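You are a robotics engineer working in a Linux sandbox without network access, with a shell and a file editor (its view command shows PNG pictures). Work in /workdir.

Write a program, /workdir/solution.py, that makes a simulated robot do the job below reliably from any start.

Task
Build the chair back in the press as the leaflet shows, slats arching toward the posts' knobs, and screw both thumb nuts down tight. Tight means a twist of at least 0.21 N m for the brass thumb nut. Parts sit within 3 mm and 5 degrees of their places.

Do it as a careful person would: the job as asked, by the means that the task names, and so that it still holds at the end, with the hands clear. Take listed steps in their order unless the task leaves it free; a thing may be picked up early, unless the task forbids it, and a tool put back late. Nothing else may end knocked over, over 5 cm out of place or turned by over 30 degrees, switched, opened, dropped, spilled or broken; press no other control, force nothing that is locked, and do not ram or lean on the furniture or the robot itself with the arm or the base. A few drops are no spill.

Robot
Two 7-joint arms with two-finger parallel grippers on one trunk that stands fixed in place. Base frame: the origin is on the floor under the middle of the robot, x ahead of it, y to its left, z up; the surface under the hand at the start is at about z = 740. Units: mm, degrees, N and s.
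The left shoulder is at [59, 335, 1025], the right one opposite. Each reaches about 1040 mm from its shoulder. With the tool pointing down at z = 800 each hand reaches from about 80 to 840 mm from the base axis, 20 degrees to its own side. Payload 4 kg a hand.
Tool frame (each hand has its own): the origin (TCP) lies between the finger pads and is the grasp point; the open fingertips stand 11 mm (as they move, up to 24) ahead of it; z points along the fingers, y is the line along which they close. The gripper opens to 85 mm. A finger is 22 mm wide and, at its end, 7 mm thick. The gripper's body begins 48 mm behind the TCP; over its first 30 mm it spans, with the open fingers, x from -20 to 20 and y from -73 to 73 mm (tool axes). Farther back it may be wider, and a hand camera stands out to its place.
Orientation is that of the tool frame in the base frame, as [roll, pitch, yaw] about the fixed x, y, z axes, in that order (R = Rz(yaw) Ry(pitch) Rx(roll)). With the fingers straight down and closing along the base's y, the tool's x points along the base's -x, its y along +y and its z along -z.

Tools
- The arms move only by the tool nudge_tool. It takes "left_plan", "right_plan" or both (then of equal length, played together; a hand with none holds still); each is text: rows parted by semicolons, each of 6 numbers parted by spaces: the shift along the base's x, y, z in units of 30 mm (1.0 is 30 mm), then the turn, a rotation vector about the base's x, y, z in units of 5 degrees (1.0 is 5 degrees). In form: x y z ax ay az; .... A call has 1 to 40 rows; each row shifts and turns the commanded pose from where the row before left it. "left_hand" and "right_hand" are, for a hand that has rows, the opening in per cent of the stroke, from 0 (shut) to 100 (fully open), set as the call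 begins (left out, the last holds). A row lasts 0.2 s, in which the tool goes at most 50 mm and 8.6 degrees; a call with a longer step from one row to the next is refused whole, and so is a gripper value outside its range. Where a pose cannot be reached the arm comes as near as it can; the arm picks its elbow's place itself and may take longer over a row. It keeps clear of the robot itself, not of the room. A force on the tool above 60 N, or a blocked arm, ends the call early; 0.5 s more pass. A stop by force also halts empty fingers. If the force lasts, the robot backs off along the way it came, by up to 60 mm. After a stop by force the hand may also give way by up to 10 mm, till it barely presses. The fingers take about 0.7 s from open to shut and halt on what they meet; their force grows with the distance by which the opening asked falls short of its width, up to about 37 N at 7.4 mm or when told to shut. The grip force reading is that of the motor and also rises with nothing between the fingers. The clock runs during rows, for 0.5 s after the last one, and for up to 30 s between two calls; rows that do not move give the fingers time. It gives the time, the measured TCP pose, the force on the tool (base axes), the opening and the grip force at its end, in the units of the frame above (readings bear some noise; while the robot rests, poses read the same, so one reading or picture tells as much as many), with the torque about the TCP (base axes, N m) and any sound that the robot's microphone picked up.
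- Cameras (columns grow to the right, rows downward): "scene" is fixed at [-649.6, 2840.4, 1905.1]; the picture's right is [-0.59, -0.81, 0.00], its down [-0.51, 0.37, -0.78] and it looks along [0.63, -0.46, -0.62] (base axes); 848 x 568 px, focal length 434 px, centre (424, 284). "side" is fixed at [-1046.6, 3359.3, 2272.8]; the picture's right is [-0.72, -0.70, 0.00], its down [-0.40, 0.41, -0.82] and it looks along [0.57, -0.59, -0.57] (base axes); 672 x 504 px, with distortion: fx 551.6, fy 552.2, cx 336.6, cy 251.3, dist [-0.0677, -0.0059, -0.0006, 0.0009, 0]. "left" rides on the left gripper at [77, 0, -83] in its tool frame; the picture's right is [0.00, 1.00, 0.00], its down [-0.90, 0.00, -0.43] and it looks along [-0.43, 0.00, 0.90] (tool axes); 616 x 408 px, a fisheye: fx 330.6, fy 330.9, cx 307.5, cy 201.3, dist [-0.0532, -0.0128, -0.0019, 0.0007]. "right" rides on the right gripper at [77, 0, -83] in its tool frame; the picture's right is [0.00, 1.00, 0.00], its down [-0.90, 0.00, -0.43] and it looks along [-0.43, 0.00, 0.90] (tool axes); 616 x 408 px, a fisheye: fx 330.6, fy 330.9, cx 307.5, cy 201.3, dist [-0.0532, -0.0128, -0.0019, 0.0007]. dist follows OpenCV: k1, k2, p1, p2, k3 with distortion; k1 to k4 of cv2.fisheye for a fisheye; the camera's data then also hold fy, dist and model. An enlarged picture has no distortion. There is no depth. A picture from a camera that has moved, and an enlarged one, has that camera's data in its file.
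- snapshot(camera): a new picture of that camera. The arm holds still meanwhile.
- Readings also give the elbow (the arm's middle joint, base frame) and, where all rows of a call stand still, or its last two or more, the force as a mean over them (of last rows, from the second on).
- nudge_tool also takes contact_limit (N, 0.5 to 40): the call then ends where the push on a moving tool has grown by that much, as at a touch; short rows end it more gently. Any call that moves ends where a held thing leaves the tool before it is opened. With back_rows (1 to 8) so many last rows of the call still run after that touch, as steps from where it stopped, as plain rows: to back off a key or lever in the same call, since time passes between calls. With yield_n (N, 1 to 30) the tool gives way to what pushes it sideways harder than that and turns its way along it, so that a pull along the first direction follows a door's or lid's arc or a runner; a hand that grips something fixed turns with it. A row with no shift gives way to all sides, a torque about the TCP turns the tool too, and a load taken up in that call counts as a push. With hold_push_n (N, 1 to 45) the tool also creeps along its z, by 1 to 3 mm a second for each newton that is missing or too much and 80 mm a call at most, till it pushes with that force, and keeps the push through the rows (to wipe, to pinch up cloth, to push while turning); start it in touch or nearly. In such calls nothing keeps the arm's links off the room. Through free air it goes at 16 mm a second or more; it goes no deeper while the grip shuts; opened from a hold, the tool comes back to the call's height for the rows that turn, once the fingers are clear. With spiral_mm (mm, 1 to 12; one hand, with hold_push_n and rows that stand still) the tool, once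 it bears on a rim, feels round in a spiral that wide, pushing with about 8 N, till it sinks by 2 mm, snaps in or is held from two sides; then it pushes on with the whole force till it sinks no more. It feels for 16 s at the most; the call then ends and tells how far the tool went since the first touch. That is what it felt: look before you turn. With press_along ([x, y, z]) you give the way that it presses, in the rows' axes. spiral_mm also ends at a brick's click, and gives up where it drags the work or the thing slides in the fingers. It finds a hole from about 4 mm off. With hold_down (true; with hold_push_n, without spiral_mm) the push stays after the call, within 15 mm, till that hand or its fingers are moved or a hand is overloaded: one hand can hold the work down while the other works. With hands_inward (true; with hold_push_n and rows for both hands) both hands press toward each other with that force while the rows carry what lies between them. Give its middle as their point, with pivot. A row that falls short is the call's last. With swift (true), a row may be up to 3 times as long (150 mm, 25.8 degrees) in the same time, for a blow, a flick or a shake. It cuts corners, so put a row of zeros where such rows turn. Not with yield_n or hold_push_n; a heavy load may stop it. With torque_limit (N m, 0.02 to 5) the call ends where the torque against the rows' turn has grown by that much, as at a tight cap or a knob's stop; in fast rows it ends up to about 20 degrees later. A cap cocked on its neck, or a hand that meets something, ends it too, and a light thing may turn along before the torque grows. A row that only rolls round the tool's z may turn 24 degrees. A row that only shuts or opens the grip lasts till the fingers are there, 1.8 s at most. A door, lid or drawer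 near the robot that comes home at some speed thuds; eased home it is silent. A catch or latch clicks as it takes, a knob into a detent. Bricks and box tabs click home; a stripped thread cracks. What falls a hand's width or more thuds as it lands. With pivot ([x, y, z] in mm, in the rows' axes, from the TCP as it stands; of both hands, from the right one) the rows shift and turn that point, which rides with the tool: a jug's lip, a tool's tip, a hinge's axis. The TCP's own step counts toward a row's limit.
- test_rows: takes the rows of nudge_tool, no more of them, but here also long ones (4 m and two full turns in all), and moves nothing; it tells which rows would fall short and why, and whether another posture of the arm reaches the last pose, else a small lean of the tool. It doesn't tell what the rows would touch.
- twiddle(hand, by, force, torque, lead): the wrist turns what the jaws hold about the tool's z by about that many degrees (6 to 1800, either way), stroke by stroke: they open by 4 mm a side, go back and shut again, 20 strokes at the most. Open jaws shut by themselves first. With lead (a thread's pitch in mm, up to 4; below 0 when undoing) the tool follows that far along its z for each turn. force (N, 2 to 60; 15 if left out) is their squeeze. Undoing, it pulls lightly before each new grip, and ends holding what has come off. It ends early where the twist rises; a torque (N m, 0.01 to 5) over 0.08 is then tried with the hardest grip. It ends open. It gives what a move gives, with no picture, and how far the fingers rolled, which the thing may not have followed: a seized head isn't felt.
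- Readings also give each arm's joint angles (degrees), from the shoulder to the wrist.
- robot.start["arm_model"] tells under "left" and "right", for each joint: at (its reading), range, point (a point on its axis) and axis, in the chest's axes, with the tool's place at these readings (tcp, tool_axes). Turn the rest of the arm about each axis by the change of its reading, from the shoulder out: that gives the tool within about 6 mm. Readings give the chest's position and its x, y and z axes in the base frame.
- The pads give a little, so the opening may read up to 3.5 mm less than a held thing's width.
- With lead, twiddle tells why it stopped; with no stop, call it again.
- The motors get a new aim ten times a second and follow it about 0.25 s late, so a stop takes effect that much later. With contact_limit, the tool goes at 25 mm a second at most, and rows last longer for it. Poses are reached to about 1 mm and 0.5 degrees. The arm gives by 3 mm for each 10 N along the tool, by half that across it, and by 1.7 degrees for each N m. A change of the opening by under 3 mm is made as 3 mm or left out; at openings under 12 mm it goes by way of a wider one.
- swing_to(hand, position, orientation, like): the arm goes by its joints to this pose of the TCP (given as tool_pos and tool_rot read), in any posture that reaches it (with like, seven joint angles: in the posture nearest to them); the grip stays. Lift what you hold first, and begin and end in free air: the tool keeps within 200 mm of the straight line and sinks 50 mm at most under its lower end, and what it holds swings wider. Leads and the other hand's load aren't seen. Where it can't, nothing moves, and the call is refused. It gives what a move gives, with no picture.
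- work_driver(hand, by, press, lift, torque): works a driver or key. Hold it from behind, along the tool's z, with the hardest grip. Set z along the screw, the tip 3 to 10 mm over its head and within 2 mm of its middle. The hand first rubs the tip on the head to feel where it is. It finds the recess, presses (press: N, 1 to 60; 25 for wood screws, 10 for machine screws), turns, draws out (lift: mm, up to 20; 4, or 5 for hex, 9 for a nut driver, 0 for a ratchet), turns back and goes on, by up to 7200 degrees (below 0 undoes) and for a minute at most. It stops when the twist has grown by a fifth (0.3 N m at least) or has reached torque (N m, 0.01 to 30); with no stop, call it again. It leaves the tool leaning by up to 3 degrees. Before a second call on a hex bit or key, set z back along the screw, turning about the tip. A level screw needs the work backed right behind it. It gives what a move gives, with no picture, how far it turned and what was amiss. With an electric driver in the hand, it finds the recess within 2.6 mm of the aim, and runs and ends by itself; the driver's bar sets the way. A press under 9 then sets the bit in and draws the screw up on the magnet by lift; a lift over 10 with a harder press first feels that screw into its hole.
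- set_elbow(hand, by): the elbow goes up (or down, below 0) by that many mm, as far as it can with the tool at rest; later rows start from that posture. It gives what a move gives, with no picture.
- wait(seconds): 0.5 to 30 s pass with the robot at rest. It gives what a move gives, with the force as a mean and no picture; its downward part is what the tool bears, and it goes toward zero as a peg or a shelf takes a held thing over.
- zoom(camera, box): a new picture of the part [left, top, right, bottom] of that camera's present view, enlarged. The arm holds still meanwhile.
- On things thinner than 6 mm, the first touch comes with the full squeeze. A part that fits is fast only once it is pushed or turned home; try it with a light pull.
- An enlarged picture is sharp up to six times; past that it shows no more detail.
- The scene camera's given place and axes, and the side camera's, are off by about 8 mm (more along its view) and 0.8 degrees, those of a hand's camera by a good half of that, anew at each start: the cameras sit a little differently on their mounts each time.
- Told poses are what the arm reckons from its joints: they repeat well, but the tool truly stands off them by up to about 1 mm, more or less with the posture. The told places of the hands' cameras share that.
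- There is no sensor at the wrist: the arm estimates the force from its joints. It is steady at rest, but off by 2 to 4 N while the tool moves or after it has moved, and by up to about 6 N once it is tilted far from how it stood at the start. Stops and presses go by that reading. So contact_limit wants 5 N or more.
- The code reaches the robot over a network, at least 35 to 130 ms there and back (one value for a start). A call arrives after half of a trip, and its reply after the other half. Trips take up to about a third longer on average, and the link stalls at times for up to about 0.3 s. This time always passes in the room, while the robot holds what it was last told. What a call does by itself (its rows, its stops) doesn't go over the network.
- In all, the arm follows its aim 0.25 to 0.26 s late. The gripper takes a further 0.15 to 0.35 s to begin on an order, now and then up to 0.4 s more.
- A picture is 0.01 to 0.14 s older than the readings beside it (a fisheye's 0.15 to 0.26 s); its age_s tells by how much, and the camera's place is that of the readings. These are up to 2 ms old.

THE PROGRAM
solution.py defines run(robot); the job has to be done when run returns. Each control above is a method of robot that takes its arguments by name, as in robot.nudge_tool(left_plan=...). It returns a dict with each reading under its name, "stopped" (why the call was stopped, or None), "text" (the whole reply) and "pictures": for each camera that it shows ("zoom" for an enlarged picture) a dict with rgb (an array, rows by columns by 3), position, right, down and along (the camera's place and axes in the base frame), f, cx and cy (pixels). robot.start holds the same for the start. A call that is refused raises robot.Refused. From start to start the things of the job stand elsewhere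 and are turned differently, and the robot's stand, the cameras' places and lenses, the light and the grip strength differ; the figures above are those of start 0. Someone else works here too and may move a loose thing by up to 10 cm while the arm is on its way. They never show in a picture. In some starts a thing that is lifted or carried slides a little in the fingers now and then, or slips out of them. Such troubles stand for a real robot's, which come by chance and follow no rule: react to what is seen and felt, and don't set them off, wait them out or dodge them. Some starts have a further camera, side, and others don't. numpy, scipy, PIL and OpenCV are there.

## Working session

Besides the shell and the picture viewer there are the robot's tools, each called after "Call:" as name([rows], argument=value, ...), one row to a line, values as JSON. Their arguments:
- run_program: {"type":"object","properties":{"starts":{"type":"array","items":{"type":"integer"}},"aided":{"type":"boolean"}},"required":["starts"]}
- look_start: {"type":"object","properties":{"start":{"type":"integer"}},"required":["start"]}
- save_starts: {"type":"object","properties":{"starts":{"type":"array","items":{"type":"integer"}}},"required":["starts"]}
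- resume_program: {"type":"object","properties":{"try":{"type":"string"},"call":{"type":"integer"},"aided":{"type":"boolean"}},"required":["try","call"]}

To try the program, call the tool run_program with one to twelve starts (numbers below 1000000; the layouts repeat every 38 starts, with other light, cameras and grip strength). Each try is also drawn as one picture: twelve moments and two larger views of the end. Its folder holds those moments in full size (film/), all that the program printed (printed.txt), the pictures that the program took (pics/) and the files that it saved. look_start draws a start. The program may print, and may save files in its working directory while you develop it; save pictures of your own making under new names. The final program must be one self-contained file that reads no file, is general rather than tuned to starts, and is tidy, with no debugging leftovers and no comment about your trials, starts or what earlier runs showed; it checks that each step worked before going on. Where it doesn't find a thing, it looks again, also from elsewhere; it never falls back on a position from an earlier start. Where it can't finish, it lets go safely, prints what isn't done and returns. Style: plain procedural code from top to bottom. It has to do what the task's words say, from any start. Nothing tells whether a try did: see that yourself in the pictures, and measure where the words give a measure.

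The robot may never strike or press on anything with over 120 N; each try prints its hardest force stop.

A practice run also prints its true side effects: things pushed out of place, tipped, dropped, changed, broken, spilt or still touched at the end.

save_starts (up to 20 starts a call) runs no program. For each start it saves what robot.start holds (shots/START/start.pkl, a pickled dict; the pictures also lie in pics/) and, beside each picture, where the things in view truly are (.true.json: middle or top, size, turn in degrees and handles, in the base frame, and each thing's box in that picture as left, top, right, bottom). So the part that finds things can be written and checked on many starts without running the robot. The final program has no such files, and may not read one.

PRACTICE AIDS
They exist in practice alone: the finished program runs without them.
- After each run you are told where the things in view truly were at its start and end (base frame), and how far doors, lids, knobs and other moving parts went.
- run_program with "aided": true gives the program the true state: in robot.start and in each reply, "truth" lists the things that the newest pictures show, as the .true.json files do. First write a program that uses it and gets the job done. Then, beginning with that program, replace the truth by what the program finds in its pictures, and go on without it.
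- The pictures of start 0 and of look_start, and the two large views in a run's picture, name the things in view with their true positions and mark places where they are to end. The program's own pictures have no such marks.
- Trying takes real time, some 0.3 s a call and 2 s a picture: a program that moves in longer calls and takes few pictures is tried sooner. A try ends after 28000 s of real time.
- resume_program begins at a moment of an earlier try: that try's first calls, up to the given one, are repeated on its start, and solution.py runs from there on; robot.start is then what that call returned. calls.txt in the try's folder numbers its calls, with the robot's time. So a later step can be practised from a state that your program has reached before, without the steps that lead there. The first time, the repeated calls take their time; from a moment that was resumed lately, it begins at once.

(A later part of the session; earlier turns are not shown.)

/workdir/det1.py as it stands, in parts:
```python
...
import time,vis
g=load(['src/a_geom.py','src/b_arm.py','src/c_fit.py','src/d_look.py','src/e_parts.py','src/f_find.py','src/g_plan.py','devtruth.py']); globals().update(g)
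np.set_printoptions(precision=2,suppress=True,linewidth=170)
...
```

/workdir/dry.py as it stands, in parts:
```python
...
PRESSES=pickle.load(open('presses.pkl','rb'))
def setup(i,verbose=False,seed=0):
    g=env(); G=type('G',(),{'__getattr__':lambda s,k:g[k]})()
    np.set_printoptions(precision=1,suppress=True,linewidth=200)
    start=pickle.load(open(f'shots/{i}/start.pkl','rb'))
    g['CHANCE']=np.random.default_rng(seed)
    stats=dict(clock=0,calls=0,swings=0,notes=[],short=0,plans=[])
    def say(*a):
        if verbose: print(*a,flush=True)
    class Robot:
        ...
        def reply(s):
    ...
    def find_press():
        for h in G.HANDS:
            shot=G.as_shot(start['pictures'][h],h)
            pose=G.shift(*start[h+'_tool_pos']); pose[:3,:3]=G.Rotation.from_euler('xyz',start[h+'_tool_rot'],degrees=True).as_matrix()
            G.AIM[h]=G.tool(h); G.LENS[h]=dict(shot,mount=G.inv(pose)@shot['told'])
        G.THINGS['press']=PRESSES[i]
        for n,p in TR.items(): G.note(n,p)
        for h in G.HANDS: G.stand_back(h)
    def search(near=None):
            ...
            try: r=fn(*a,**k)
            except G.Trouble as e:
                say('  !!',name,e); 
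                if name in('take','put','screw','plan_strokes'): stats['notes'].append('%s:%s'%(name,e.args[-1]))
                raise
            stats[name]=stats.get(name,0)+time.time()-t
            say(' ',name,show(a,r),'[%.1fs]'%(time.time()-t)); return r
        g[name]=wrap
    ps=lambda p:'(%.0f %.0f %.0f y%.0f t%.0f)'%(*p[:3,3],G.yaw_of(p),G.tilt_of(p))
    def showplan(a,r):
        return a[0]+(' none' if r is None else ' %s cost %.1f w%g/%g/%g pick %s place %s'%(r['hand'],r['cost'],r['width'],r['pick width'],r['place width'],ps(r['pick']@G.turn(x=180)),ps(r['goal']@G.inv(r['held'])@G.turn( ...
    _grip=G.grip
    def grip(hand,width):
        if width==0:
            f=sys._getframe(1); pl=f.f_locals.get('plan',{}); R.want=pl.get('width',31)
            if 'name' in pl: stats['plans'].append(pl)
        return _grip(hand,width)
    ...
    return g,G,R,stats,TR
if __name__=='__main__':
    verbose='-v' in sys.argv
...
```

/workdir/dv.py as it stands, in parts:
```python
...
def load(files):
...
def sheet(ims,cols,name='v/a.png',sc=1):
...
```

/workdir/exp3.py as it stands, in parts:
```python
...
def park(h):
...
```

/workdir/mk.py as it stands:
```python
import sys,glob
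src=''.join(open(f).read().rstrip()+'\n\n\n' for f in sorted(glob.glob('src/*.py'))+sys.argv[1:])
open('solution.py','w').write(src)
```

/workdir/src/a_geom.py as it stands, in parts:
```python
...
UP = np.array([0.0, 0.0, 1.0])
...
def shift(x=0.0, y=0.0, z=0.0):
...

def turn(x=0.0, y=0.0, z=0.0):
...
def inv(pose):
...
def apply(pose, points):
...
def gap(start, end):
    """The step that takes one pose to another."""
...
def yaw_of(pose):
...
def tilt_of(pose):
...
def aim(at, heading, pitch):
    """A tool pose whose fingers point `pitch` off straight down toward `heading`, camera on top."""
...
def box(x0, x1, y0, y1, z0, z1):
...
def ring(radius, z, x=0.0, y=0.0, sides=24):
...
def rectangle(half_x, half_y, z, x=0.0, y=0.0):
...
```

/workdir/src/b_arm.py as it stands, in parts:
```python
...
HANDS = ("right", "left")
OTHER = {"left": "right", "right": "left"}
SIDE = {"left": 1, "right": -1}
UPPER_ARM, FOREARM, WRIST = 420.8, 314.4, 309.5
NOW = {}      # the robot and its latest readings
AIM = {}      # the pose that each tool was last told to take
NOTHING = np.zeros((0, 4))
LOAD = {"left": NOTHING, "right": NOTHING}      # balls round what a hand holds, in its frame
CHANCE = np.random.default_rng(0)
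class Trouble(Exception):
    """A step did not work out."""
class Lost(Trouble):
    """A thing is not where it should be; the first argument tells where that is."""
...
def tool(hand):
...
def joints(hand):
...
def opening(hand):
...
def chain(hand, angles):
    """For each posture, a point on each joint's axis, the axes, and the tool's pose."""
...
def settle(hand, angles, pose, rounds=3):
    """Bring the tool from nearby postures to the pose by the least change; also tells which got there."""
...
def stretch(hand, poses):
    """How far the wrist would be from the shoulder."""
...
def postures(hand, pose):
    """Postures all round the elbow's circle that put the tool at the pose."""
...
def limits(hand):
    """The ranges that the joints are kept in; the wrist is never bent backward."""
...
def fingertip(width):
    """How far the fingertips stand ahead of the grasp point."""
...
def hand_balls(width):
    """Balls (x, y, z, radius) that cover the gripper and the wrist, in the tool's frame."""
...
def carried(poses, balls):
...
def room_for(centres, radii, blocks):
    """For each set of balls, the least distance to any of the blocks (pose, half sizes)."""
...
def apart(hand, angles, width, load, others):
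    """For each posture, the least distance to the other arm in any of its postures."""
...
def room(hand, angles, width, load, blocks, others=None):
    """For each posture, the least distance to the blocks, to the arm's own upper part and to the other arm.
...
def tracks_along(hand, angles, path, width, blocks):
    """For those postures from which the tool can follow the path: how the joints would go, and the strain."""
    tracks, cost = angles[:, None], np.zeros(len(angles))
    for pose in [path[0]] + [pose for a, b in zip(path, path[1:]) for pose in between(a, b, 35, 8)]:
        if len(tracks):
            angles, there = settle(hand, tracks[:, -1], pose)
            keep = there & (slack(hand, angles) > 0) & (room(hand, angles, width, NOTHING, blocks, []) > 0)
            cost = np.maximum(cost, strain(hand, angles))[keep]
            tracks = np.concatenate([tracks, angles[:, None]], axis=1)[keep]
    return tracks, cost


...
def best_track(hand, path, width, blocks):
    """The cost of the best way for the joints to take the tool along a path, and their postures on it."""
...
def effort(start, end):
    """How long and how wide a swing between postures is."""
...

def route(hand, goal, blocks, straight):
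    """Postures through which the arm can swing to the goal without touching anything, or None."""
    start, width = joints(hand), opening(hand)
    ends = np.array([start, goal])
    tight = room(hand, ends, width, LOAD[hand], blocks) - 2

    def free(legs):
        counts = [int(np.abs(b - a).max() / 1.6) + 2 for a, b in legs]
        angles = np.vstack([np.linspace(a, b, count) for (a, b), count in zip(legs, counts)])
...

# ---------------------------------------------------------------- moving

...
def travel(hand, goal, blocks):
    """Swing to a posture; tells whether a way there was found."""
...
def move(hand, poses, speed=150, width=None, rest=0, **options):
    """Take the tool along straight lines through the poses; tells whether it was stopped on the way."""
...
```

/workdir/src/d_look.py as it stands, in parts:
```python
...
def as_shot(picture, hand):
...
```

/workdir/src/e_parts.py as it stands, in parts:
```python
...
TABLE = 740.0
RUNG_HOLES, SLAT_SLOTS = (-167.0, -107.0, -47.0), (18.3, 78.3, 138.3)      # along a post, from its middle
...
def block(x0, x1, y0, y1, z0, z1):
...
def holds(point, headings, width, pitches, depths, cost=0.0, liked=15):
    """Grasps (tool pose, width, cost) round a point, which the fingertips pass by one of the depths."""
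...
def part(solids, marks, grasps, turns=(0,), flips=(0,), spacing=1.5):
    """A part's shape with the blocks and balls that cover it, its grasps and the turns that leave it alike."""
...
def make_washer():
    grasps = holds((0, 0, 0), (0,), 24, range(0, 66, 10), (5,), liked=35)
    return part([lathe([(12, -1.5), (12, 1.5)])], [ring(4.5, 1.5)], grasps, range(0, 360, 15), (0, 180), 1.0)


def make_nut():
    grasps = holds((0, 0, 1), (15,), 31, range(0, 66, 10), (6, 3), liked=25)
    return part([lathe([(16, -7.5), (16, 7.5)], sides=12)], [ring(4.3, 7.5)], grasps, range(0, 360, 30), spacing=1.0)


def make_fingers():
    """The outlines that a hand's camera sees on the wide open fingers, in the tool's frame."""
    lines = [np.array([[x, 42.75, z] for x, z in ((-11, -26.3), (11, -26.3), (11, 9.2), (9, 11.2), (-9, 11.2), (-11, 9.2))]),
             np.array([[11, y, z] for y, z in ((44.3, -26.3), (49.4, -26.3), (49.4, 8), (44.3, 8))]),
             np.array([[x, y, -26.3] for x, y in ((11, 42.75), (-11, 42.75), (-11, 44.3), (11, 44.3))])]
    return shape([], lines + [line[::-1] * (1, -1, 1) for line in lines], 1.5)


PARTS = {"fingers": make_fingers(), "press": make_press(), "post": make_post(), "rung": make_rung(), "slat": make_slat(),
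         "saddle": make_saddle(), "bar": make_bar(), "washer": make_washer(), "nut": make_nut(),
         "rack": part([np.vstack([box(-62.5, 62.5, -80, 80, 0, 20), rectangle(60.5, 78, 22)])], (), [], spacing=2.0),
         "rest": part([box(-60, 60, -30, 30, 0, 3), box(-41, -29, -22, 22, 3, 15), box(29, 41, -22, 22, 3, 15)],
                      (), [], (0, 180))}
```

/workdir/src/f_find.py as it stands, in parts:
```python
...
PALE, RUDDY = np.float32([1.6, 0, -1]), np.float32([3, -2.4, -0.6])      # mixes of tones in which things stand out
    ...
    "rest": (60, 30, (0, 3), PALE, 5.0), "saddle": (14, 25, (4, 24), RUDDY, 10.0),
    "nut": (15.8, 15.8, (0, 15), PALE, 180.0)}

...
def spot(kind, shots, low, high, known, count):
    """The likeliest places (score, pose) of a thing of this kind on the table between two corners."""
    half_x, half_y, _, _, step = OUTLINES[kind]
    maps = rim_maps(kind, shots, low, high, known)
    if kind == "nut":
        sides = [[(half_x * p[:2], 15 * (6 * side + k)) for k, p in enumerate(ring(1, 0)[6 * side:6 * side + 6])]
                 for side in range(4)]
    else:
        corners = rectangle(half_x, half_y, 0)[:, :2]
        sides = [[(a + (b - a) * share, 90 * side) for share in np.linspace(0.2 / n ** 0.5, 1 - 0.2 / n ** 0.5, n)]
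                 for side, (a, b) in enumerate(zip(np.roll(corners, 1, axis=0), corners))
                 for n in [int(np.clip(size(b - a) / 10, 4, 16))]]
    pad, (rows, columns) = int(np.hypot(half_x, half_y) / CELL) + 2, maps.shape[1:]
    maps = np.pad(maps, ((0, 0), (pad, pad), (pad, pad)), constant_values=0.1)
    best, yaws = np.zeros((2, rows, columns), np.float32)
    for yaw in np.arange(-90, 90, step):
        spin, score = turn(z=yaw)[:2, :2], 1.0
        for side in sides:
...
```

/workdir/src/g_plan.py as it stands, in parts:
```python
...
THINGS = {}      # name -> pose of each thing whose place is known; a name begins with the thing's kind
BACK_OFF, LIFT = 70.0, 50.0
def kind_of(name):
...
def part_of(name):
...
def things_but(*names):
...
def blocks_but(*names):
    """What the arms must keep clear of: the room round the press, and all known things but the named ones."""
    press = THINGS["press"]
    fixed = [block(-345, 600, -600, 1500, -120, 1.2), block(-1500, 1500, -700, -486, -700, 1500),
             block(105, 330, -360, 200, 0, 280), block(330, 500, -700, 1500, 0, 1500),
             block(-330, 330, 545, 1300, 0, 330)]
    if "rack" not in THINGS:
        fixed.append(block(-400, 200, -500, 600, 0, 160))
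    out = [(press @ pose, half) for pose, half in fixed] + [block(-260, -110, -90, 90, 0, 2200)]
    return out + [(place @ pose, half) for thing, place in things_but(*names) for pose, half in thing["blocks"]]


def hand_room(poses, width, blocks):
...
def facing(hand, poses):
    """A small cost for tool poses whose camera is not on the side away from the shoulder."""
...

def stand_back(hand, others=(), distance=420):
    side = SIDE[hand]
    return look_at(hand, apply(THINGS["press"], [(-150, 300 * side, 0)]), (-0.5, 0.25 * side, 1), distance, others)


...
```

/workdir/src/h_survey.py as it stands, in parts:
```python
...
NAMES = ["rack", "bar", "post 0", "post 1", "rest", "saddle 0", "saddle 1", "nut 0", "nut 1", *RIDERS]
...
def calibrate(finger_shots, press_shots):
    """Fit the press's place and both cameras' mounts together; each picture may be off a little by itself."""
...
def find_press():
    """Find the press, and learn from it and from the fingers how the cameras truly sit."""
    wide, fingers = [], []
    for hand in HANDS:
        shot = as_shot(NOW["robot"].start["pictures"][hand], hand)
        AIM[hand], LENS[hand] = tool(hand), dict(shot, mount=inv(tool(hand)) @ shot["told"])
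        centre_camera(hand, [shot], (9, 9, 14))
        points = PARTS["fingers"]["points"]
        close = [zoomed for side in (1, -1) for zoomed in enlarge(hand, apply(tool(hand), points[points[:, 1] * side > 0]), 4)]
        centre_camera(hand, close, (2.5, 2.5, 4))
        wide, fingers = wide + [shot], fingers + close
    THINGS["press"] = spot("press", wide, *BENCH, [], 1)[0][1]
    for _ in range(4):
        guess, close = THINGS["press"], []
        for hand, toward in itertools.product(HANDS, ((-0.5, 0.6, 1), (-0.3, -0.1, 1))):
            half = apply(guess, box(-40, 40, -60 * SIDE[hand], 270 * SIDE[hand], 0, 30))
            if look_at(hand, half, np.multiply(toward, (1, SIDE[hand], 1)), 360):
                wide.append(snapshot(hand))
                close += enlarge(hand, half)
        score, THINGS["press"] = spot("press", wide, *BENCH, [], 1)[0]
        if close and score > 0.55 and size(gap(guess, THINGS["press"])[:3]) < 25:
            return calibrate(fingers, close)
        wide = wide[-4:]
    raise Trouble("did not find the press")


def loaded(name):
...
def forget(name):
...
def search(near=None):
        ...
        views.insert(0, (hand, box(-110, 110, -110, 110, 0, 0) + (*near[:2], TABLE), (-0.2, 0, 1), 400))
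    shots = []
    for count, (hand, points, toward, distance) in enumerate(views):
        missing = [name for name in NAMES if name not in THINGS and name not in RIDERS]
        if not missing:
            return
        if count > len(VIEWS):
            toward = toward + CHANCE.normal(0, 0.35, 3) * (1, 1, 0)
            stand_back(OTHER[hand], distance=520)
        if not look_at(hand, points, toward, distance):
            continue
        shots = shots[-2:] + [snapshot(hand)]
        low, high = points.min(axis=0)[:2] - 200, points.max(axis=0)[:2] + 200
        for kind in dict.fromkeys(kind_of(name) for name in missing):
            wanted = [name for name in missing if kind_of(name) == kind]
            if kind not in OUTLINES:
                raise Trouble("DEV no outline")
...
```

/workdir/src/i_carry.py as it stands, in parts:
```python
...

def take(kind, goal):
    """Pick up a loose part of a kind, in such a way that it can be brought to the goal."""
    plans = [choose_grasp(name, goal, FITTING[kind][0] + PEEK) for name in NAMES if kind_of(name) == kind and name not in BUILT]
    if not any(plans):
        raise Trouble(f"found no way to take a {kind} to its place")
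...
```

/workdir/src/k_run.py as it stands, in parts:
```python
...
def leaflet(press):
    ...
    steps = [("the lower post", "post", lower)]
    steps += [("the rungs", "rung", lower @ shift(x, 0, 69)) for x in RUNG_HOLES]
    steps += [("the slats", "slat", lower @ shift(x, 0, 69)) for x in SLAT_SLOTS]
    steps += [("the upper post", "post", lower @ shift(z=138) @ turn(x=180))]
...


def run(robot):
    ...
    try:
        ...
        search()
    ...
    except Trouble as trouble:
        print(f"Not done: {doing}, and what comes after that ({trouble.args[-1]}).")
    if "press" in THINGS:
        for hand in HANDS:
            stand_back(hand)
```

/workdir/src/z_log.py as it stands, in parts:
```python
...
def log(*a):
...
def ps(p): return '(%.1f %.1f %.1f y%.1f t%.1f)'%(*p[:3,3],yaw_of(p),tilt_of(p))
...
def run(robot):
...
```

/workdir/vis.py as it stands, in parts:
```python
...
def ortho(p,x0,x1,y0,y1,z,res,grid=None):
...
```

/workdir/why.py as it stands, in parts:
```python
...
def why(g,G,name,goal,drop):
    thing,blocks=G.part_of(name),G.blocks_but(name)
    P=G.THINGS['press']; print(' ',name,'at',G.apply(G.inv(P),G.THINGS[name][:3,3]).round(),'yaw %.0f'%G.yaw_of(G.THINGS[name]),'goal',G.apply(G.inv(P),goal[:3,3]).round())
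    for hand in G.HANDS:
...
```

View /workdir/v/a.png

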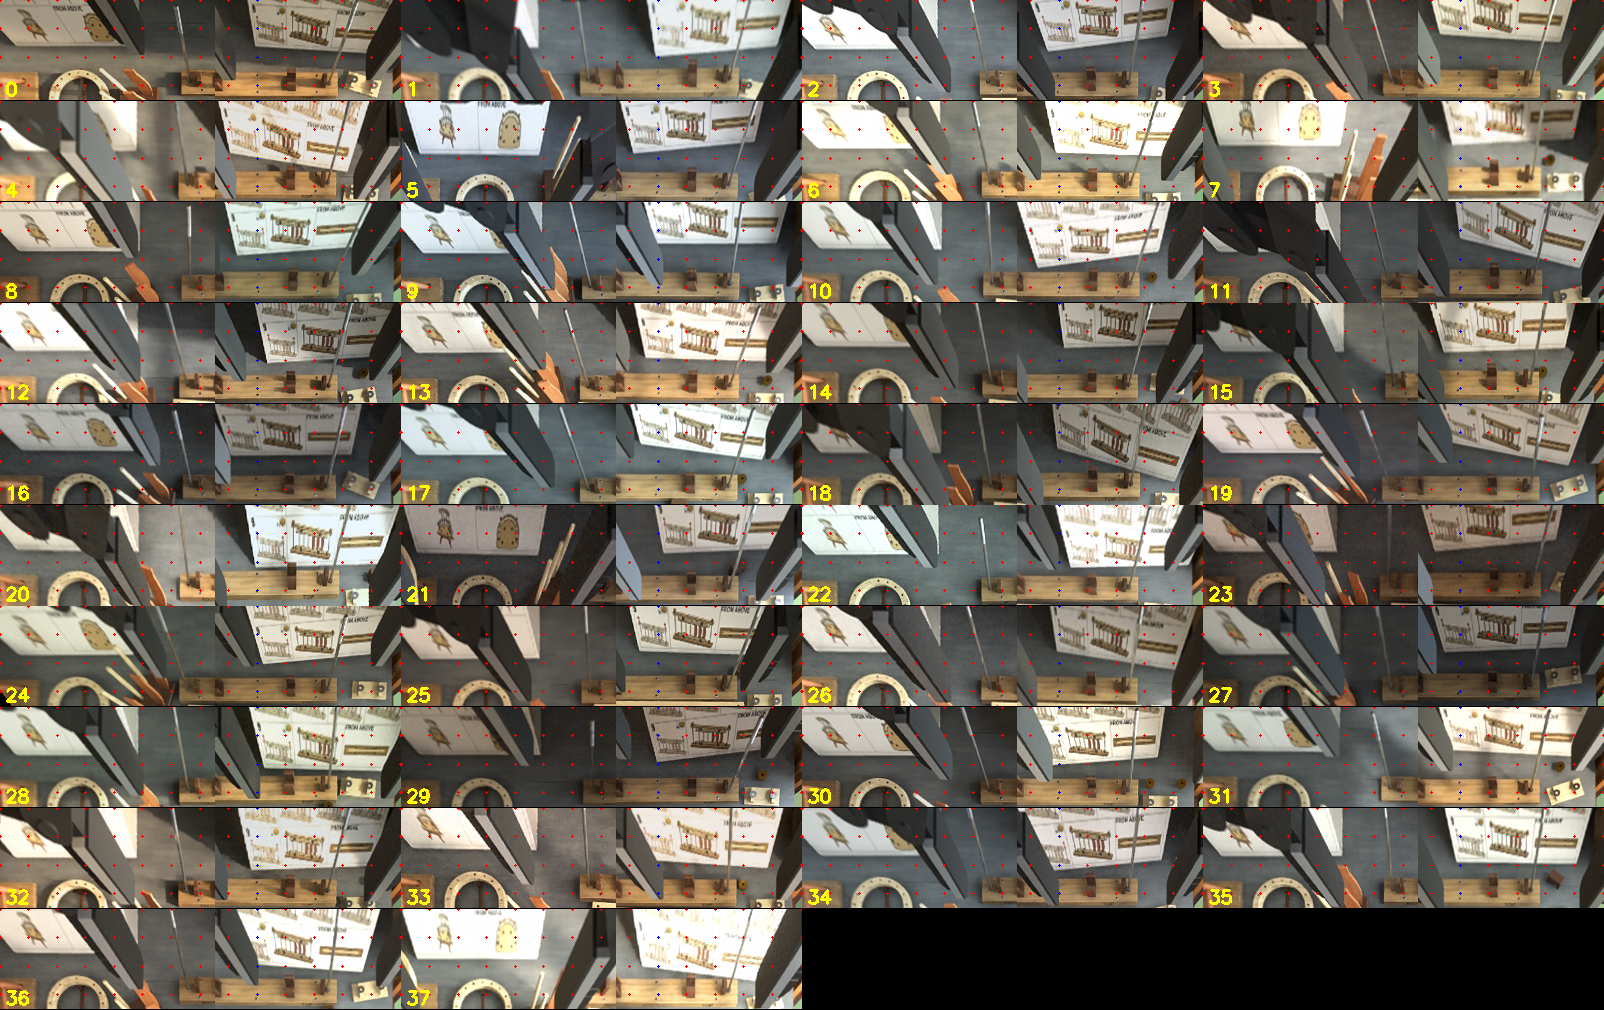

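```bash
cd /workdir && cp -r src src_v1 && python3 - <<'E'
import re
def sub(f,a,b):
    s=open(f).read(); assert s.count(a)==1,(f,a,s.count(a)); open(f,'w').write(s.replace(a,b))
def cut(f,start,end,new):
    s=open(f).read(); i=s.index(start); j=s.index(end,i) if end else len(s); open(f,'w').write(s[:i]+new+s[j:])
B='src/b_arm.py'
cut(B,'def route(hand','# ---------------------------------------------------------------- moving','''def free_share(starts, targets, free):
    """For each swing between postures, the share of it that can be gone through free postures."""
    counts = np.ceil(np.abs(targets - starts).max(axis=1) / 1.6).clip(1)
    done, going = np.zeros(len(starts)), np.ones(len(starts), bool)
    while going.any():
        shares = np.minimum(1, (done[going, None] + np.arange(1, 13)) / counts[going, None])
        angles = starts[going, None] + shares[..., None] * (targets - starts)[going, None]
        steps = free(angles.reshape(-1, 7)).reshape(-1, 12).cumprod(axis=1).sum(axis=1)
        done[going] += steps
        going[going] = (steps == 12) & (done < counts)[going]
    return np.minimum(1, done / counts)


def shortened(way, free):
    """The cost and the postures of the shortest way that goes through some of a way's postures."""
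    first, second = np.triu_indices(len(way), 1)
    clear = (second == first + 1) | (free_share(way[first], way[second], free) == 1)
    best = [(0.0, [])] + [(np.inf, [])] * (len(way) - 1)
    for a, b in zip(first[clear], second[clear]):
        best[b] = min(best[b], (best[a][0] + effort(way[a], way[b]) + 20, best[a][1] + [b]))
    return best[-1][0], list(way[best[-1][1]])


def route(hand, goal, blocks, straight):
    """Postures through which the arm can swing to the goal without touching anything, or None.

    Trees of free swings are grown from both ends until they meet."""
    ends, width = np.array([joints(hand), goal]), opening(hand)
    tight = room(hand, ends, width, LOAD[hand], blocks) - 2

    def free(angles):
        wanted = (tight + 1.5 * np.abs(angles[:, None] - ends).max(axis=2)).min(axis=1)
        return (room(hand, angles, width, LOAD[hand], blocks) >= np.minimum(22, wanted)) & (chain(hand, angles)[2][:, 2, 2] < 0)

    def grow(tree, targets):
        tips = np.array([branch[-1] for branch in tree])
        nearest = effort(tips[:, None], targets).argmin(axis=0)
        shares = free_share(tips[nearest], targets, free)
        stops = tips[nearest] + (np.where(shares < 1, 0.7 * shares, 1)[:, None] * (targets - tips[nearest]))
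        new = [tree[k] + [stop] for k, stop in zip(nearest, stops)]
        tree += [branch for branch in new if effort(*branch[-2:]) > 8]
        return new, shares == 1

    if straight and free_share(ends[:1], ends[1:], free)[0] == 1:
        return [goal]
    line, trees = np.linspace(*ends, 5), [[[end]] for end in ends]
    raised = [settle(hand, angles[None], shift(x=-back, z=up) @ pose, 5)[0][0]
              for angles, pose in zip(line, chain(hand, line)[2]) for up, back in ((70, 0), (140, 40), (220, 100), (60, 120))]
    for count in range(30):
        near = np.vstack([raised, line, (line + PARKED[hand]) / 2])
        targets = np.clip(CHANCE.normal(near, min(45, 4 * (count - straight) ** 2 + 1)), *limits(hand))
        mine = grow(trees[count % 2], targets)[0]
        theirs, met = grow(trees[1 - count % 2], np.array([branch[-1] for branch in mine]))
        ways = [np.array(a + b[-2::-1])[::1 - count % 2 * 2] for a, b, there in zip(mine, theirs, met) if there]
        if ways:
            ways = sorted(ways, key=lambda way: effort(way[:-1], way[1:]).sum())[:4]
            return min((shortened(way, free) for way in ways), key=lambda result: result[0])[1]
    return None


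''')
sub(B,'NOW = {} ','PARKED = {"left": np.array([-35.0, -20, 0, 95, 0, 80, 0]), "right": np.array([0.0, -25, 0, 90, 0, 85, 0])}\nNOW = {} ')
sub(B,'(room(hand, angles, width, NOTHING, blocks, []) > 0)','(room(hand, angles, width, NOTHING, blocks, [PARKED[OTHER[hand]]]) > 0)')
P='src/g_plan.py'
cut(P,'def stand_back(','', '''def park(hand):
    return travel(hand, PARKED[hand], blocks_but())


def go(hand, path, width, name):
    """Bring a hand to where a path begins, in a posture from which it can follow it; the other arm makes way."""
    track, other = best_track(hand, path, width, blocks_but(name))[1], OTHER[hand]
    if track is None:
        raise Trouble(f"cannot reach there for the {kind_of(name)}")
    passed = np.vstack([np.linspace(joints(hand), track[0], 8)[1:], track])
    for attempt in range(3):
        if attempt or apart(hand, passed, width, LOAD[hand], [joints(other)]).min() < 25:
            if not park(other) and park(hand):
                park(other)
        if apart(hand, track, width, LOAD[hand], [joints(other)]).min() > 0 and travel(hand, track[0], blocks_but()):
            return track
    raise Trouble(f"found no free way for the {kind_of(name)}")
''')
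sub(P,'''             block(105, 330, -360, 200, 0, 280), block(330, 500, -700, 1500, 0, 1500),
             block(-330, 330, 545, 1300, 0, 330)]
    if "rack" not in THINGS:
        fixed.append(block(-400, 200, -500, 600, 0, 160))''','''             block(115, 330, 395, 900, 0, 290), block(330, 500, -700, 1500, 0, 1500),
             block(-330, 330, 545, 1300, 0, 330)]
    if "rack" not in THINGS:
        fixed += [block(-400, 200, -500, 600, 0, 160), block(90, 330, -420, 120, 0, 290)]''')
sub('src/h_survey.py','stand_back(OTHER[hand], distance=520)','park(OTHER[hand])')
sub('src/k_run.py','stand_back(hand)','park(hand)')
sub('src/k_run.py','for x in RUNG_HOLES]','for x in RUNG_HOLES[::-1]]')
sub('src/k_run.py','for x in SLAT_SLOTS]','for x in SLAT_SLOTS[::-1]]')
E_='src/e_parts.py'
sub(E_,'def make_fingers():','''def make_leaflet():
    """A card that leans back on an easel, from the middle of its foot."""
    lean = turn(y=26)
    out = part([np.vstack([apply(lean, box(0, 1, -210, 210, 0, 300)), rectangle(70, 210, 0, 75)])], (), [], spacing=6.0)
    pose, half = block(-4, 140, -214, 214, -10, 305)
    return dict(out, blocks=[(lean @ pose, half)])


def make_fingers():''')
sub(E_,'"nut": make_nut(),','"nut": make_nut(), "leaflet": make_leaflet(),')
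sub(E_,'holds((0, 0, 1), (15,), 31, range(0, 66, 10), (6, 3), liked=25)','holds((0, 0, 1), (15,), 31, range(-30, 66, 10), (6, 3), liked=25)')
sub(E_,'holds((0, 0, 0), (0,), 24, range(0, 66, 10), (5,), liked=35)','holds((0, 0, 0), (0,), 24, range(-30, 66, 10), (5,), liked=35)')
F='src/f_find.py'
sub(F,'''    "nut": (15.8, 15.8, (0, 15), PALE, 180.0)}''','''    "nut": (15.8, 15.8, (0, 15), PALE, 180.0), "leaflet": (0, 210, (0, 0), np.float32([0.3, 0.3, 0.3]), 1.0)}''')
sub(F,'''    else:
        corners = rectangle(half_x, half_y, 0)[:, :2]''','''    elif kind == "leaflet":
        sides = [[((0, y), 180) for y in np.linspace(-half_y, half_y, 85)]]
    else:
        corners = rectangle(half_x, half_y, 0)[:, :2]''')
s=open('dry.py').read()
s=s.replace("for h in G.HANDS: G.stand_back(h)","G.THINGS['leaflet']=LEAF[i]\n        for h in G.HANDS: G.park(h)").replace("def setup(","LEAF=pickle.load(open('leaf.pkl','rb')) if os.path.exists('leaf.pkl') else None\ndef setup(")
open('dry.py','w').write(s)
E
cat > lf3.py <<'E'
from dry import *
import cv2,vis
ims=[]; L={}
for i in range(38):
    g,G,R,stats,TR=setup(i); s=pickle.load(open(f'shots/{i}/start.pkl','rb'))
    shots=[G.as_shot(s['pictures'][h],h) for h in G.HANDS]; P=PRESSES[i]; px,py=P[:2,3]
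    t=time.time(); sc,p=G.spot('leaflet',shots,(px+50,py-480),(px+260,py+160),[(G.PARTS['press'],P)],1)[0]; L[i]=p
    print(i,'%.2f'%sc,(p-P)[:2,3].round(),G.yaw_of(p).__round__(),end=' | ')
    im=vis.ortho(s['pictures']['right'],px-50,px+300,py-500,py+150,740,3)[...,::-1].copy()
    for x,y,_ in G.apply(p,[(0,210,0),(0,0,0),(0,-210,0)]): cv2.circle(im,(int((py+150-y)/3),int((px+300-x)/3)),2,(0,0,255),-1)
    ims.append(im)
sheet(ims,7); pickle.dump(L,open('leaf.pkl','wb')); print(time.time()-t)
E
python3 lf3.py
```

```text
0 0.56 [ 130. -220.] -1 | 1 0.64 [ 120. -198.] 5 | 2 0.67 [ 150. -157.] 7 | 3 0.73 [ 168. -138.] -4 | 4 0.67 [  85. -103.] -9 | 5 0.62 [ 138. -120.] 6 | 6 0.68 [ 115. -200.] -1 | 7 0.57 [ 158. -175.] 3 | 8 0.62 [ 125. -150.] 4 | 9 0.63 [ 158. -200.] 0 | 10 0.73 [  98. -135.] 7 | 11 0.62 [ 122. -200.] -14 | 12 0.70 [ 105. -245.] 4 | 13 0.75 [ 102. -165.] -1 | 14 0.56 [ 152. -227.] 3 | 15 0.62 [ 132. -152.] 3 | 16 0.77 [ 122. -122.] 0 | 17 0.59 [ 135. -148.] -7 | 18 0.58 [  85. -198.] -15 | 19 0.78 [ 125. -165.] -11 | 20 0.56 [  88. -202.] 2 | 21 0.60 [ 140. -227.] 2 | 22 0.75 [  88. -242.] 2 | 23 0.67 [ 158. -113.] 5 | 24 0.77 [ 118. -228.] 5 | 25 0.59 [ 138. -142.] -1 | 26 0.68 [ 110. -200.] -9 | 27 0.68 [ 145. -157.] 3 | 28 0.73 [  80. -232.] -2 | 29 0.68 [ 130. -200.] 6 | 30 0.76 [ 110. -127.] 5 | 31 0.70 [ 142. -183.] -3 | 32 0.70 [  90. -188.] 2 | 33 0.59 [ 105. -172.] -4 | 34 0.73 [ 100. -142.] 5 | 35 0.70 [ 110. -198.] 0 | 36 0.75 [  98. -155.] -4 | 37 0.58 [  75. -143.] -7 | 0.22725129127502441
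```

View /workdir/v/a.png

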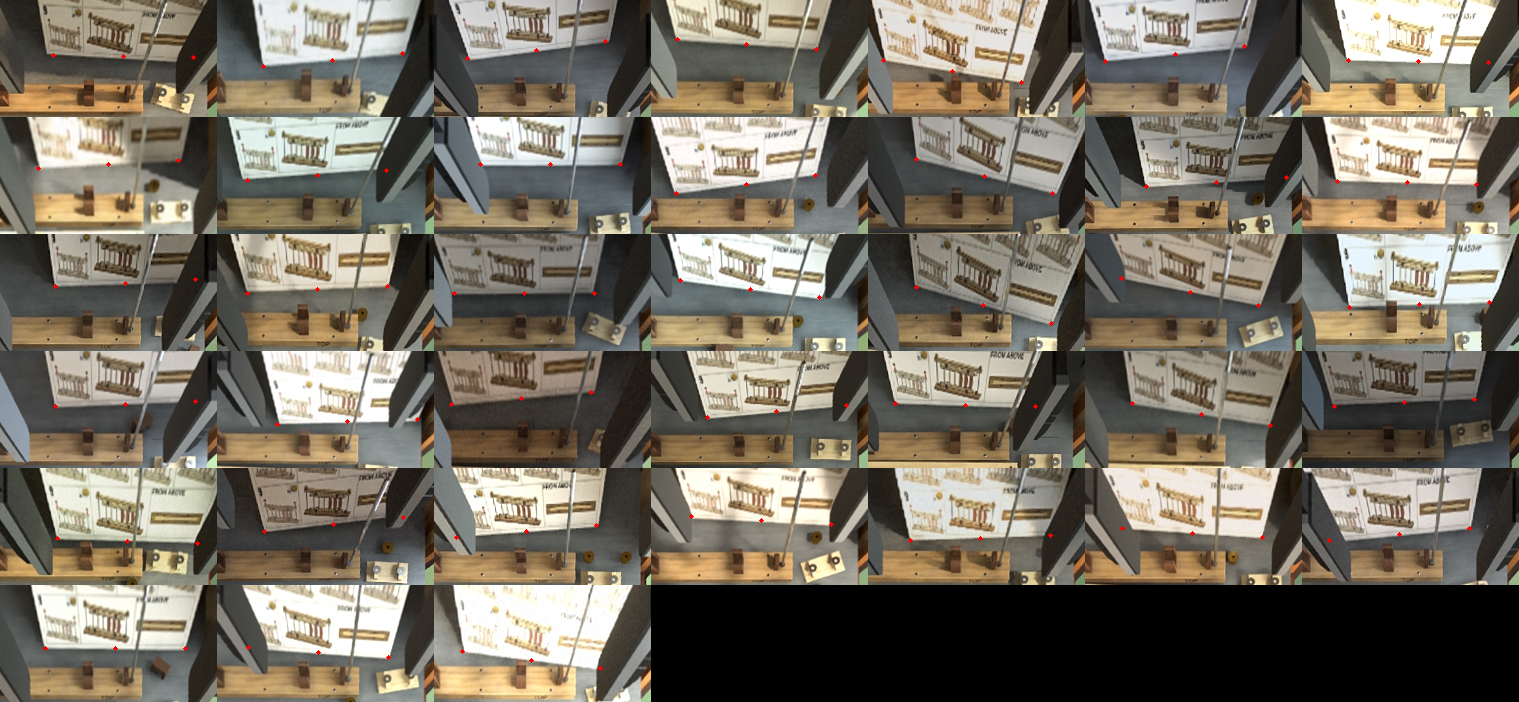

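```bash
cd /workdir && cat > ed.py <<'E'
def sub(f,a,b):
    f='/workdir/src/'+f if not f.startswith('/') else f
    s=open(f).read(); assert s.count(a)==1,(f,a,s.count(a)); open(f,'w').write(s.replace(a,b))
def cut(f,start,end,new):
    f='/workdir/src/'+f if not f.startswith('/') else f
    s=open(f).read(); i=s.index(start); j=s.index(end,i+1) if end else len(s); open(f,'w').write(s[:i]+new+s[j:])
E
python3 - <<'E'
from ed import *
sub('h_survey.py','''            return calibrate(fingers, close)
''','''            calibrate(fingers, close)
            corners = apply(THINGS["press"], [(45, -480, 0), (280, 180, 0)])[:, :2]
            THINGS["leaflet"] = spot("leaflet", wide, *corners, things_but(), 1)[0][1]
            return
''')
E
python3 dry.py 0 2 12 36 4 8 21 > /tmp/d0.txt 2>&1 & python3 dry.py 3 19 25 17 15 23 33 > /tmp/d1.txt 2>&1; wait; cat /tmp/d0.txt /tmp/d1.txt | sed -e 's/Not done: //; s/, and what comes after that//' | cut -c1-300
```

```text
0 px604 py11 OK cpu 44 clock 701 sw 92 short 0 pol1 rul1 rul0 rul0 sll3 sll2 sll1 pol2 sar3 sar2 bal2 war4 war1 nul3 l0/60/180 nur2 r0/90/180 
2 px702 py8 ['the bar (found no way to take a bar to its place).'] cpu 33 clock 276 sw 54 short 0 por4 rul1 rul1 rul1 sll6 slr4 slr4 por3 sal3 sar3 {'take:found no way to take a bar to its place': 5}
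12 px649 py-39 OK cpu 44 clock 726 sw 89 short 0 por2 rul1 rul0 rul0 sll5 sll4 sll3 por2 sar3 sar2 bar2 war5 war1 nur3 l15/30/120 nur1 r0/60/180 
36 px651 py8 OK cpu 47 clock 742 sw 95 short 0 pol2 rul1 rul1 rul0 sll4 sll2 sll1 pol2 sal2 sar2 bal2 wal6 war1 nul3 l15/30/120 nur3 r15/60/120 
4 px753 py-43 ['the saddles (found no way to take a saddle to its place).'] cpu 27 clock 263 sw 60 short 0 por6 rul2 rul1 rul1 sll8 sll5 sll4 por7 sar7 {'take:found no way to take a saddle to its place': 5}
8 px609 py-91 OK cpu 50 clock 715 sw 90 short 0 por1 rul1 rul1 rul0 slr3 slr3 sll3 por2 sar2 sar2 bar2 war3 war1 nur3 l15/60/180 nur2 r0/90/180 
21 px705 py7 OK cpu 41 clock 742 sw 89 short 0 pol4 rul1 rul1 rul0 sll4 sll3 sll2 pol4 sar4 sar8 bar4 wal5 war1 nul3 l30/60/120 nur2 r15/60/120 
3 px699 py10 OK cpu 42 clock 734 sw 87 short 0 pol3 rul1 rul1 rul1 slr5 sll4 sll2 pol4 sal4 sar3 bal3 war5 war1 nur4 l30/60/120 nur1 r15/60/120 
19 px601 py10 OK cpu 46 clock 710 sw 93 short 0 pol1 rul1 rul0 rul0 sll3 sll1 sll1 pol1 sal2 sar2 bal1 wal5 war2 nul3 l0/60/180 nur2 r0/90/180 
25 px705 py13 ['the bar (found no way to take a bar to its place).'] cpu 32 clock 266 sw 57 short 0 pol3 rul1 rul1 rul1 slr4 sll4 sll2 pol5 sal2 sar5 {'take:found no way to take a bar to its place': 5}
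17 px603 py-39 OK cpu 48 clock 700 sw 85 short 0 pol1 rul1 rul1 rul1 sll3 sll2 sll2 pol1 sal2 sar2 bal1 war4 war1 nur3 l0/60/180 nur3 r0/90/180 
15 px753 py-38 ['the thumb nuts (found no way to take a nut to its place).'] cpu 37 clock 556 sw 86 short 0 por7 rul2 rul1 rul1 sll8 sll7 sll5 por7 sar7 sar3 bar9 war5 war2 nur4 l30/30/90 {'take:found no way to take a nut to its place': 5}
23 px745 py-100 OK cpu 38 clock 794 sw 93 short 0 por5 rul2 rul1 rul1 sll14 slr7 slr6 por5 sar4 sar3 bar8 war3 war1 nur3 l30/30/90 nur2 r30/30/90 
33 px700 py-95 OK cpu 45 clock 784 sw 88 short 0 por3 rul1 rul1 rul1 slr4 slr4 slr3 por2 sar4 sar2 bar5 war4 war1 nur3 l30/30/90 nur6 r15/30/90 
```

```bash
cd /workdir && cat > why2.py <<'E'
from dry import *
def why(g,G,name):
    thing=G.part_of(name); P=G.THINGS['press']
    blocks=G.blocks_but(name); labels=['table','window','windleaf','back','windsor','mast']+[n for n in G.THINGS if n!=name for b in G.part_of(n)['blocks']]
    print(' ',name,'at',G.apply(G.inv(P),G.THINGS[name][:3,3]).round(),'yaw %.0f'%G.yaw_of(G.THINGS[name]))
    rows=[]
    for hand in G.HANDS:
        for grasp,width,cost in thing['grasps']:
            for p in G.THINGS[name]@thing['alike']@grasp:
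                reach=np.array([G.stretch(hand,q) for q in (p,G.shift(z=50)@p,p@G.shift(z=-70))])
                if reach[0]>732 or p[2,2]>-.2: continue
                ways=np.array([p@G.shift(z=-b) for b in(0,12,25,45)]); balls=G.hand_balls(width+6)
                d=[G.hand_room(ways,width+6,[b]).min() for b in blocks]; k=int(np.argmin(d))
                ball=np.argmin([G.room_for(G.carried(ways,b[None]),b[3:],[blocks[k]]).min() for b in balls])
                rows.append((min(d),hand[0],width,'y%.0f t%.0f'%(G.yaw_of(p@G.turn(x=180)),G.tilt_of(p@G.turn(x=180))),labels[k],balls[ball].round().tolist(),reach.round().tolist()))
    for r in sorted(rows,reverse=True)[:7]: print('    %.1f'%r[0],*r[1:])
if __name__=='__main__':
  for a in sys.argv[1:]:
    i=int(a); g,G,R,stats,TR=setup(i); R.start=R.reply(); g['print']=lambda *a:None
    _take=G.take
    def take(kind,goal):
        try: return _take(kind,goal)
        except G.Trouble as e:
            if 'no way to take' in e.args[-1]:
                print(i,PRESSES[i][:2,3].round())
                for n in G.NAMES:
                    if G.kind_of(n)==kind and n not in G.BUILT: why(g,G,n)
                raise SystemExit
            raise
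    g['take']=take
    try: G.run(R)
    except SystemExit: pass
E
python3 why2.py 4 2 > /tmp/w0.txt & python3 why2.py 15 25 > /tmp/w1.txt; wait; cat /tmp/w0.txt /tmp/w1.txt
```

```text
4 [753. -43.]
  saddle 1 at [ 122. -418.   12.] yaw -132
    -2.3 r 28 y-42 t30 leaflet [0.0, -53.0, -75.0, 17.0] [693.0, 696.0, 671.0]
    -2.9 r 28 y-42 t30 leaflet [0.0, -53.0, -75.0, 17.0] [694.0, 697.0, 672.0]
    -8.4 r 28 y-42 t40 leaflet [0.0, -53.0, -75.0, 17.0] [659.0, 660.0, 628.0]
    -9.2 r 28 y-42 t40 leaflet [0.0, -53.0, -75.0, 17.0] [657.0, 659.0, 627.0]
    -12.1 r 28 y-42 t50 leaflet [0.0, -53.0, -75.0, 17.0] [630.0, 628.0, 592.0]
    -12.5 r 28 y-42 t50 leaflet [0.0, -53.0, -75.0, 17.0] [632.0, 630.0, 593.0]
    -16.7 r 28 y-42 t60 leaflet [0.0, -53.0, -75.0, 17.0] [615.0, 609.0, 571.0]
2 [702.   8.]
  bar at [-68.   4.  10.] yaw -91
    0.9 r 30 y89 t0 post 0 [5.0, 40.0, -29.0, 13.0] [673.0, 678.0, 682.0]
    0.9 r 30 y-91 t0 post 0 [-5.0, -40.0, -29.0, 13.0] [673.0, 678.0, 682.0]
    0.9 l 30 y89 t0 post 0 [5.0, 40.0, -29.0, 13.0] [661.0, 666.0, 670.0]
    0.9 l 30 y-91 t0 post 0 [-5.0, -40.0, -29.0, 13.0] [661.0, 666.0, 670.0]
    -0.7 r 30 y89 t0 post 1 [0.0, 54.0, -75.0, 17.0] [673.0, 679.0, 682.0]
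    -0.7 r 30 y-91 t0 post 1 [0.0, -54.0, -75.0, 17.0] [673.0, 679.0, 682.0]
    -0.7 l 30 y89 t0 post 1 [0.0, 54.0, -75.0, 17.0] [661.0, 667.0, 670.0]
15 [753. -38.]
  nut 1 at [  50. -285.    8.] yaw 142
    -4.1 r 31 y-113 t10 press [-8.0, 22.0, 20.0, 4.0] [721.0, 726.0, 725.0]
    -4.2 r 31 y67 t30 press [8.0, -22.0, 20.0, 4.0] [691.0, 693.0, 688.0]
    -4.2 r 31 y-113 t30 press [-8.0, 22.0, 20.0, 4.0] [691.0, 693.0, 688.0]
    -4.3 r 31 y67 t20 press [8.0, -22.0, 20.0, 4.0] [703.0, 708.0, 704.0]
    -4.3 r 31 y-113 t20 press [-8.0, 22.0, 20.0, 4.0] [703.0, 708.0, 704.0]
    -4.6 r 31 y-113 t10 press [-8.0, 22.0, 20.0, 4.0] [721.0, 726.0, 725.0]
    -5.2 r 31 y37 t40 press [0.0, -22.0, 12.0, 4.0] [586.0, 586.0, 557.0]
25 [705.  13.]
  bar at [-62. -37.  10.] yaw -91
    -4.6 r 30 y-91 t0 press [-8.0, -22.0, 20.0, 4.0] [684.0, 690.0, 693.0]
    -4.6 l 30 y-91 t0 press [-8.0, -22.0, 20.0, 4.0] [668.0, 674.0, 677.0]
    -5.6 r 30 y-91 t0 post 0 [-5.0, -40.0, -29.0, 13.0] [683.0, 689.0, 693.0]
    -5.6 l 30 y-91 t0 post 0 [-5.0, -40.0, -29.0, 13.0] [668.0, 673.0, 677.0]
    -5.9 r 30 y89 t0 post 1 [55.0, 22.0, -152.0, 30.0] [684.0, 690.0, 693.0]
    -5.9 r 30 y89 t0 post 1 [55.0, 22.0, -152.0, 30.0] [683.0, 689.0, 693.0]
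    -5.9 l 30 y89 t0 post 1 [55.0, 22.0, -152.0, 30.0] [668.0, 674.0, 677.0]
```

```bash
cd /workdir && python3 - <<'E'
from ed import *
sub('i_carry.py','def take(kind, goal):','''def plan_drag(name):
    """The hand, the tool's pose on a part's top and the shift that bring the part where there is more room."""
    thing, pose, blocks = part_of(name), THINGS[name], blocks_but(name)
    points = apply(pose, thing["points"][::3])
    top, rim = np.r_[pose[:2, 3], points[:, 2].max()], points[points[:, 2] > TABLE + 2.5]
    shifts = np.vstack([ring(length, 0) for length in (25, 45, 70)])
    walls = blocks[1:]
    spare = np.array([room_for(rim + share * shifts[:, None], np.zeros(len(rim)), walls) for share in (0, 0.15, 0.4, 0.7, 1)])
    middle = apply(THINGS["press"], (-190, 0, 0))[:2]
    worth = np.minimum(spare[-1], 45) - np.linalg.norm(top[:2] + shifts[:, :2] - middle, axis=1) / 4
    worth[spare.min(axis=0) < min(spare[0, 0] - 0.3, 3)] = -np.inf
    if not np.isfinite(worth.max()):
        return None
    step, options = shifts[np.argmax(worth)], []
    for hand, heading, pitch in itertools.product(HANDS, range(-180, 180, 15), (0, 10, 20, 30, 40)):
        touch = aim(top, heading, pitch) @ shift(x=10 * (pitch > 0), z=-fingertip(0))
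        poses = np.array([shift(*share * step) @ touch for share in (0, 0.5, 1)] + [touch @ shift(z=-BACK_OFF)])
        if 270 < stretch(hand, poses).min() and stretch(hand, poses).max() < 725:
            options.append((pitch / 10 - min(hand_room(shift(z=8) @ poses, 0, walls).min(), 10) + facing(hand, poses)[0]
                            + max(0, -SIDE[hand] * top[1]) / 100, hand, poses[0]))
    for _, hand, touch in sorted(options, key=lambda option: option[0])[:25]:
        path = [touch @ shift(z=-BACK_OFF), shift(z=8) @ touch, shift(*step + 8 * UP) @ touch]
        if np.isfinite(best_track(hand, path, 0, blocks)[0]):
            return hand, path, step
    return None


def drag(name):
    """Draw a part that cannot be gripped where it lies into the open, with the fingertips pressed on its top."""
    hand, path, step = plan_drag(name)
    go(hand, path, 0, name)
    grip(hand, 0)
    move(hand, path[1:2], 80)
    move(hand, [shift(z=-12) @ AIM[hand]], 10, contact_limit=5)
    move(hand, [], rest=3, hold_push_n=PUSH, press_along=[0, 0, -1])
    move(hand, [shift(*step) @ AIM[hand]], 30, hold_push_n=PUSH, press_along=[0, 0, -1])
    AIM[hand] = tool(hand)
    move(hand, [shift(z=15) @ AIM[hand], shift(z=15) @ AIM[hand] @ shift(z=-BACK_OFF)], 100)
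    forget(name)
    raise Lost(path[-1][:3, 3], f"the {kind_of(name)} lies where it cannot be gripped")


def take(kind, goal):''')
E
cat > x1.py <<'E'
PUSH=10
def run(robot):
    NOW.update(robot.start, robot=robot)
    try:
        find_press(); search()
        log('leaflet',ps(THINGS['leaflet']))
        P=THINGS['press']
        far=lambda k: max((n for n in NAMES if kind_of(n)==k),key=lambda n:THINGS[n][0,3])
        for n in ['bar',far('nut'),far('saddle')]:
            b=THINGS[n]; pl=plan_drag(n)
            if pl is None: print(n,'no plan'); continue
            try: drag(n)
            except Lost as e: search(e.args[0])
            print(n,pl[0],ps(pl[1][1]@turn(x=180)),pl[2],'->',gap(b,THINGS[n]).round(1))
    except Exception: print(traceback.format_exc()[-800:])
E
python3 mk.py x1.py
```

```text
(no output)
```

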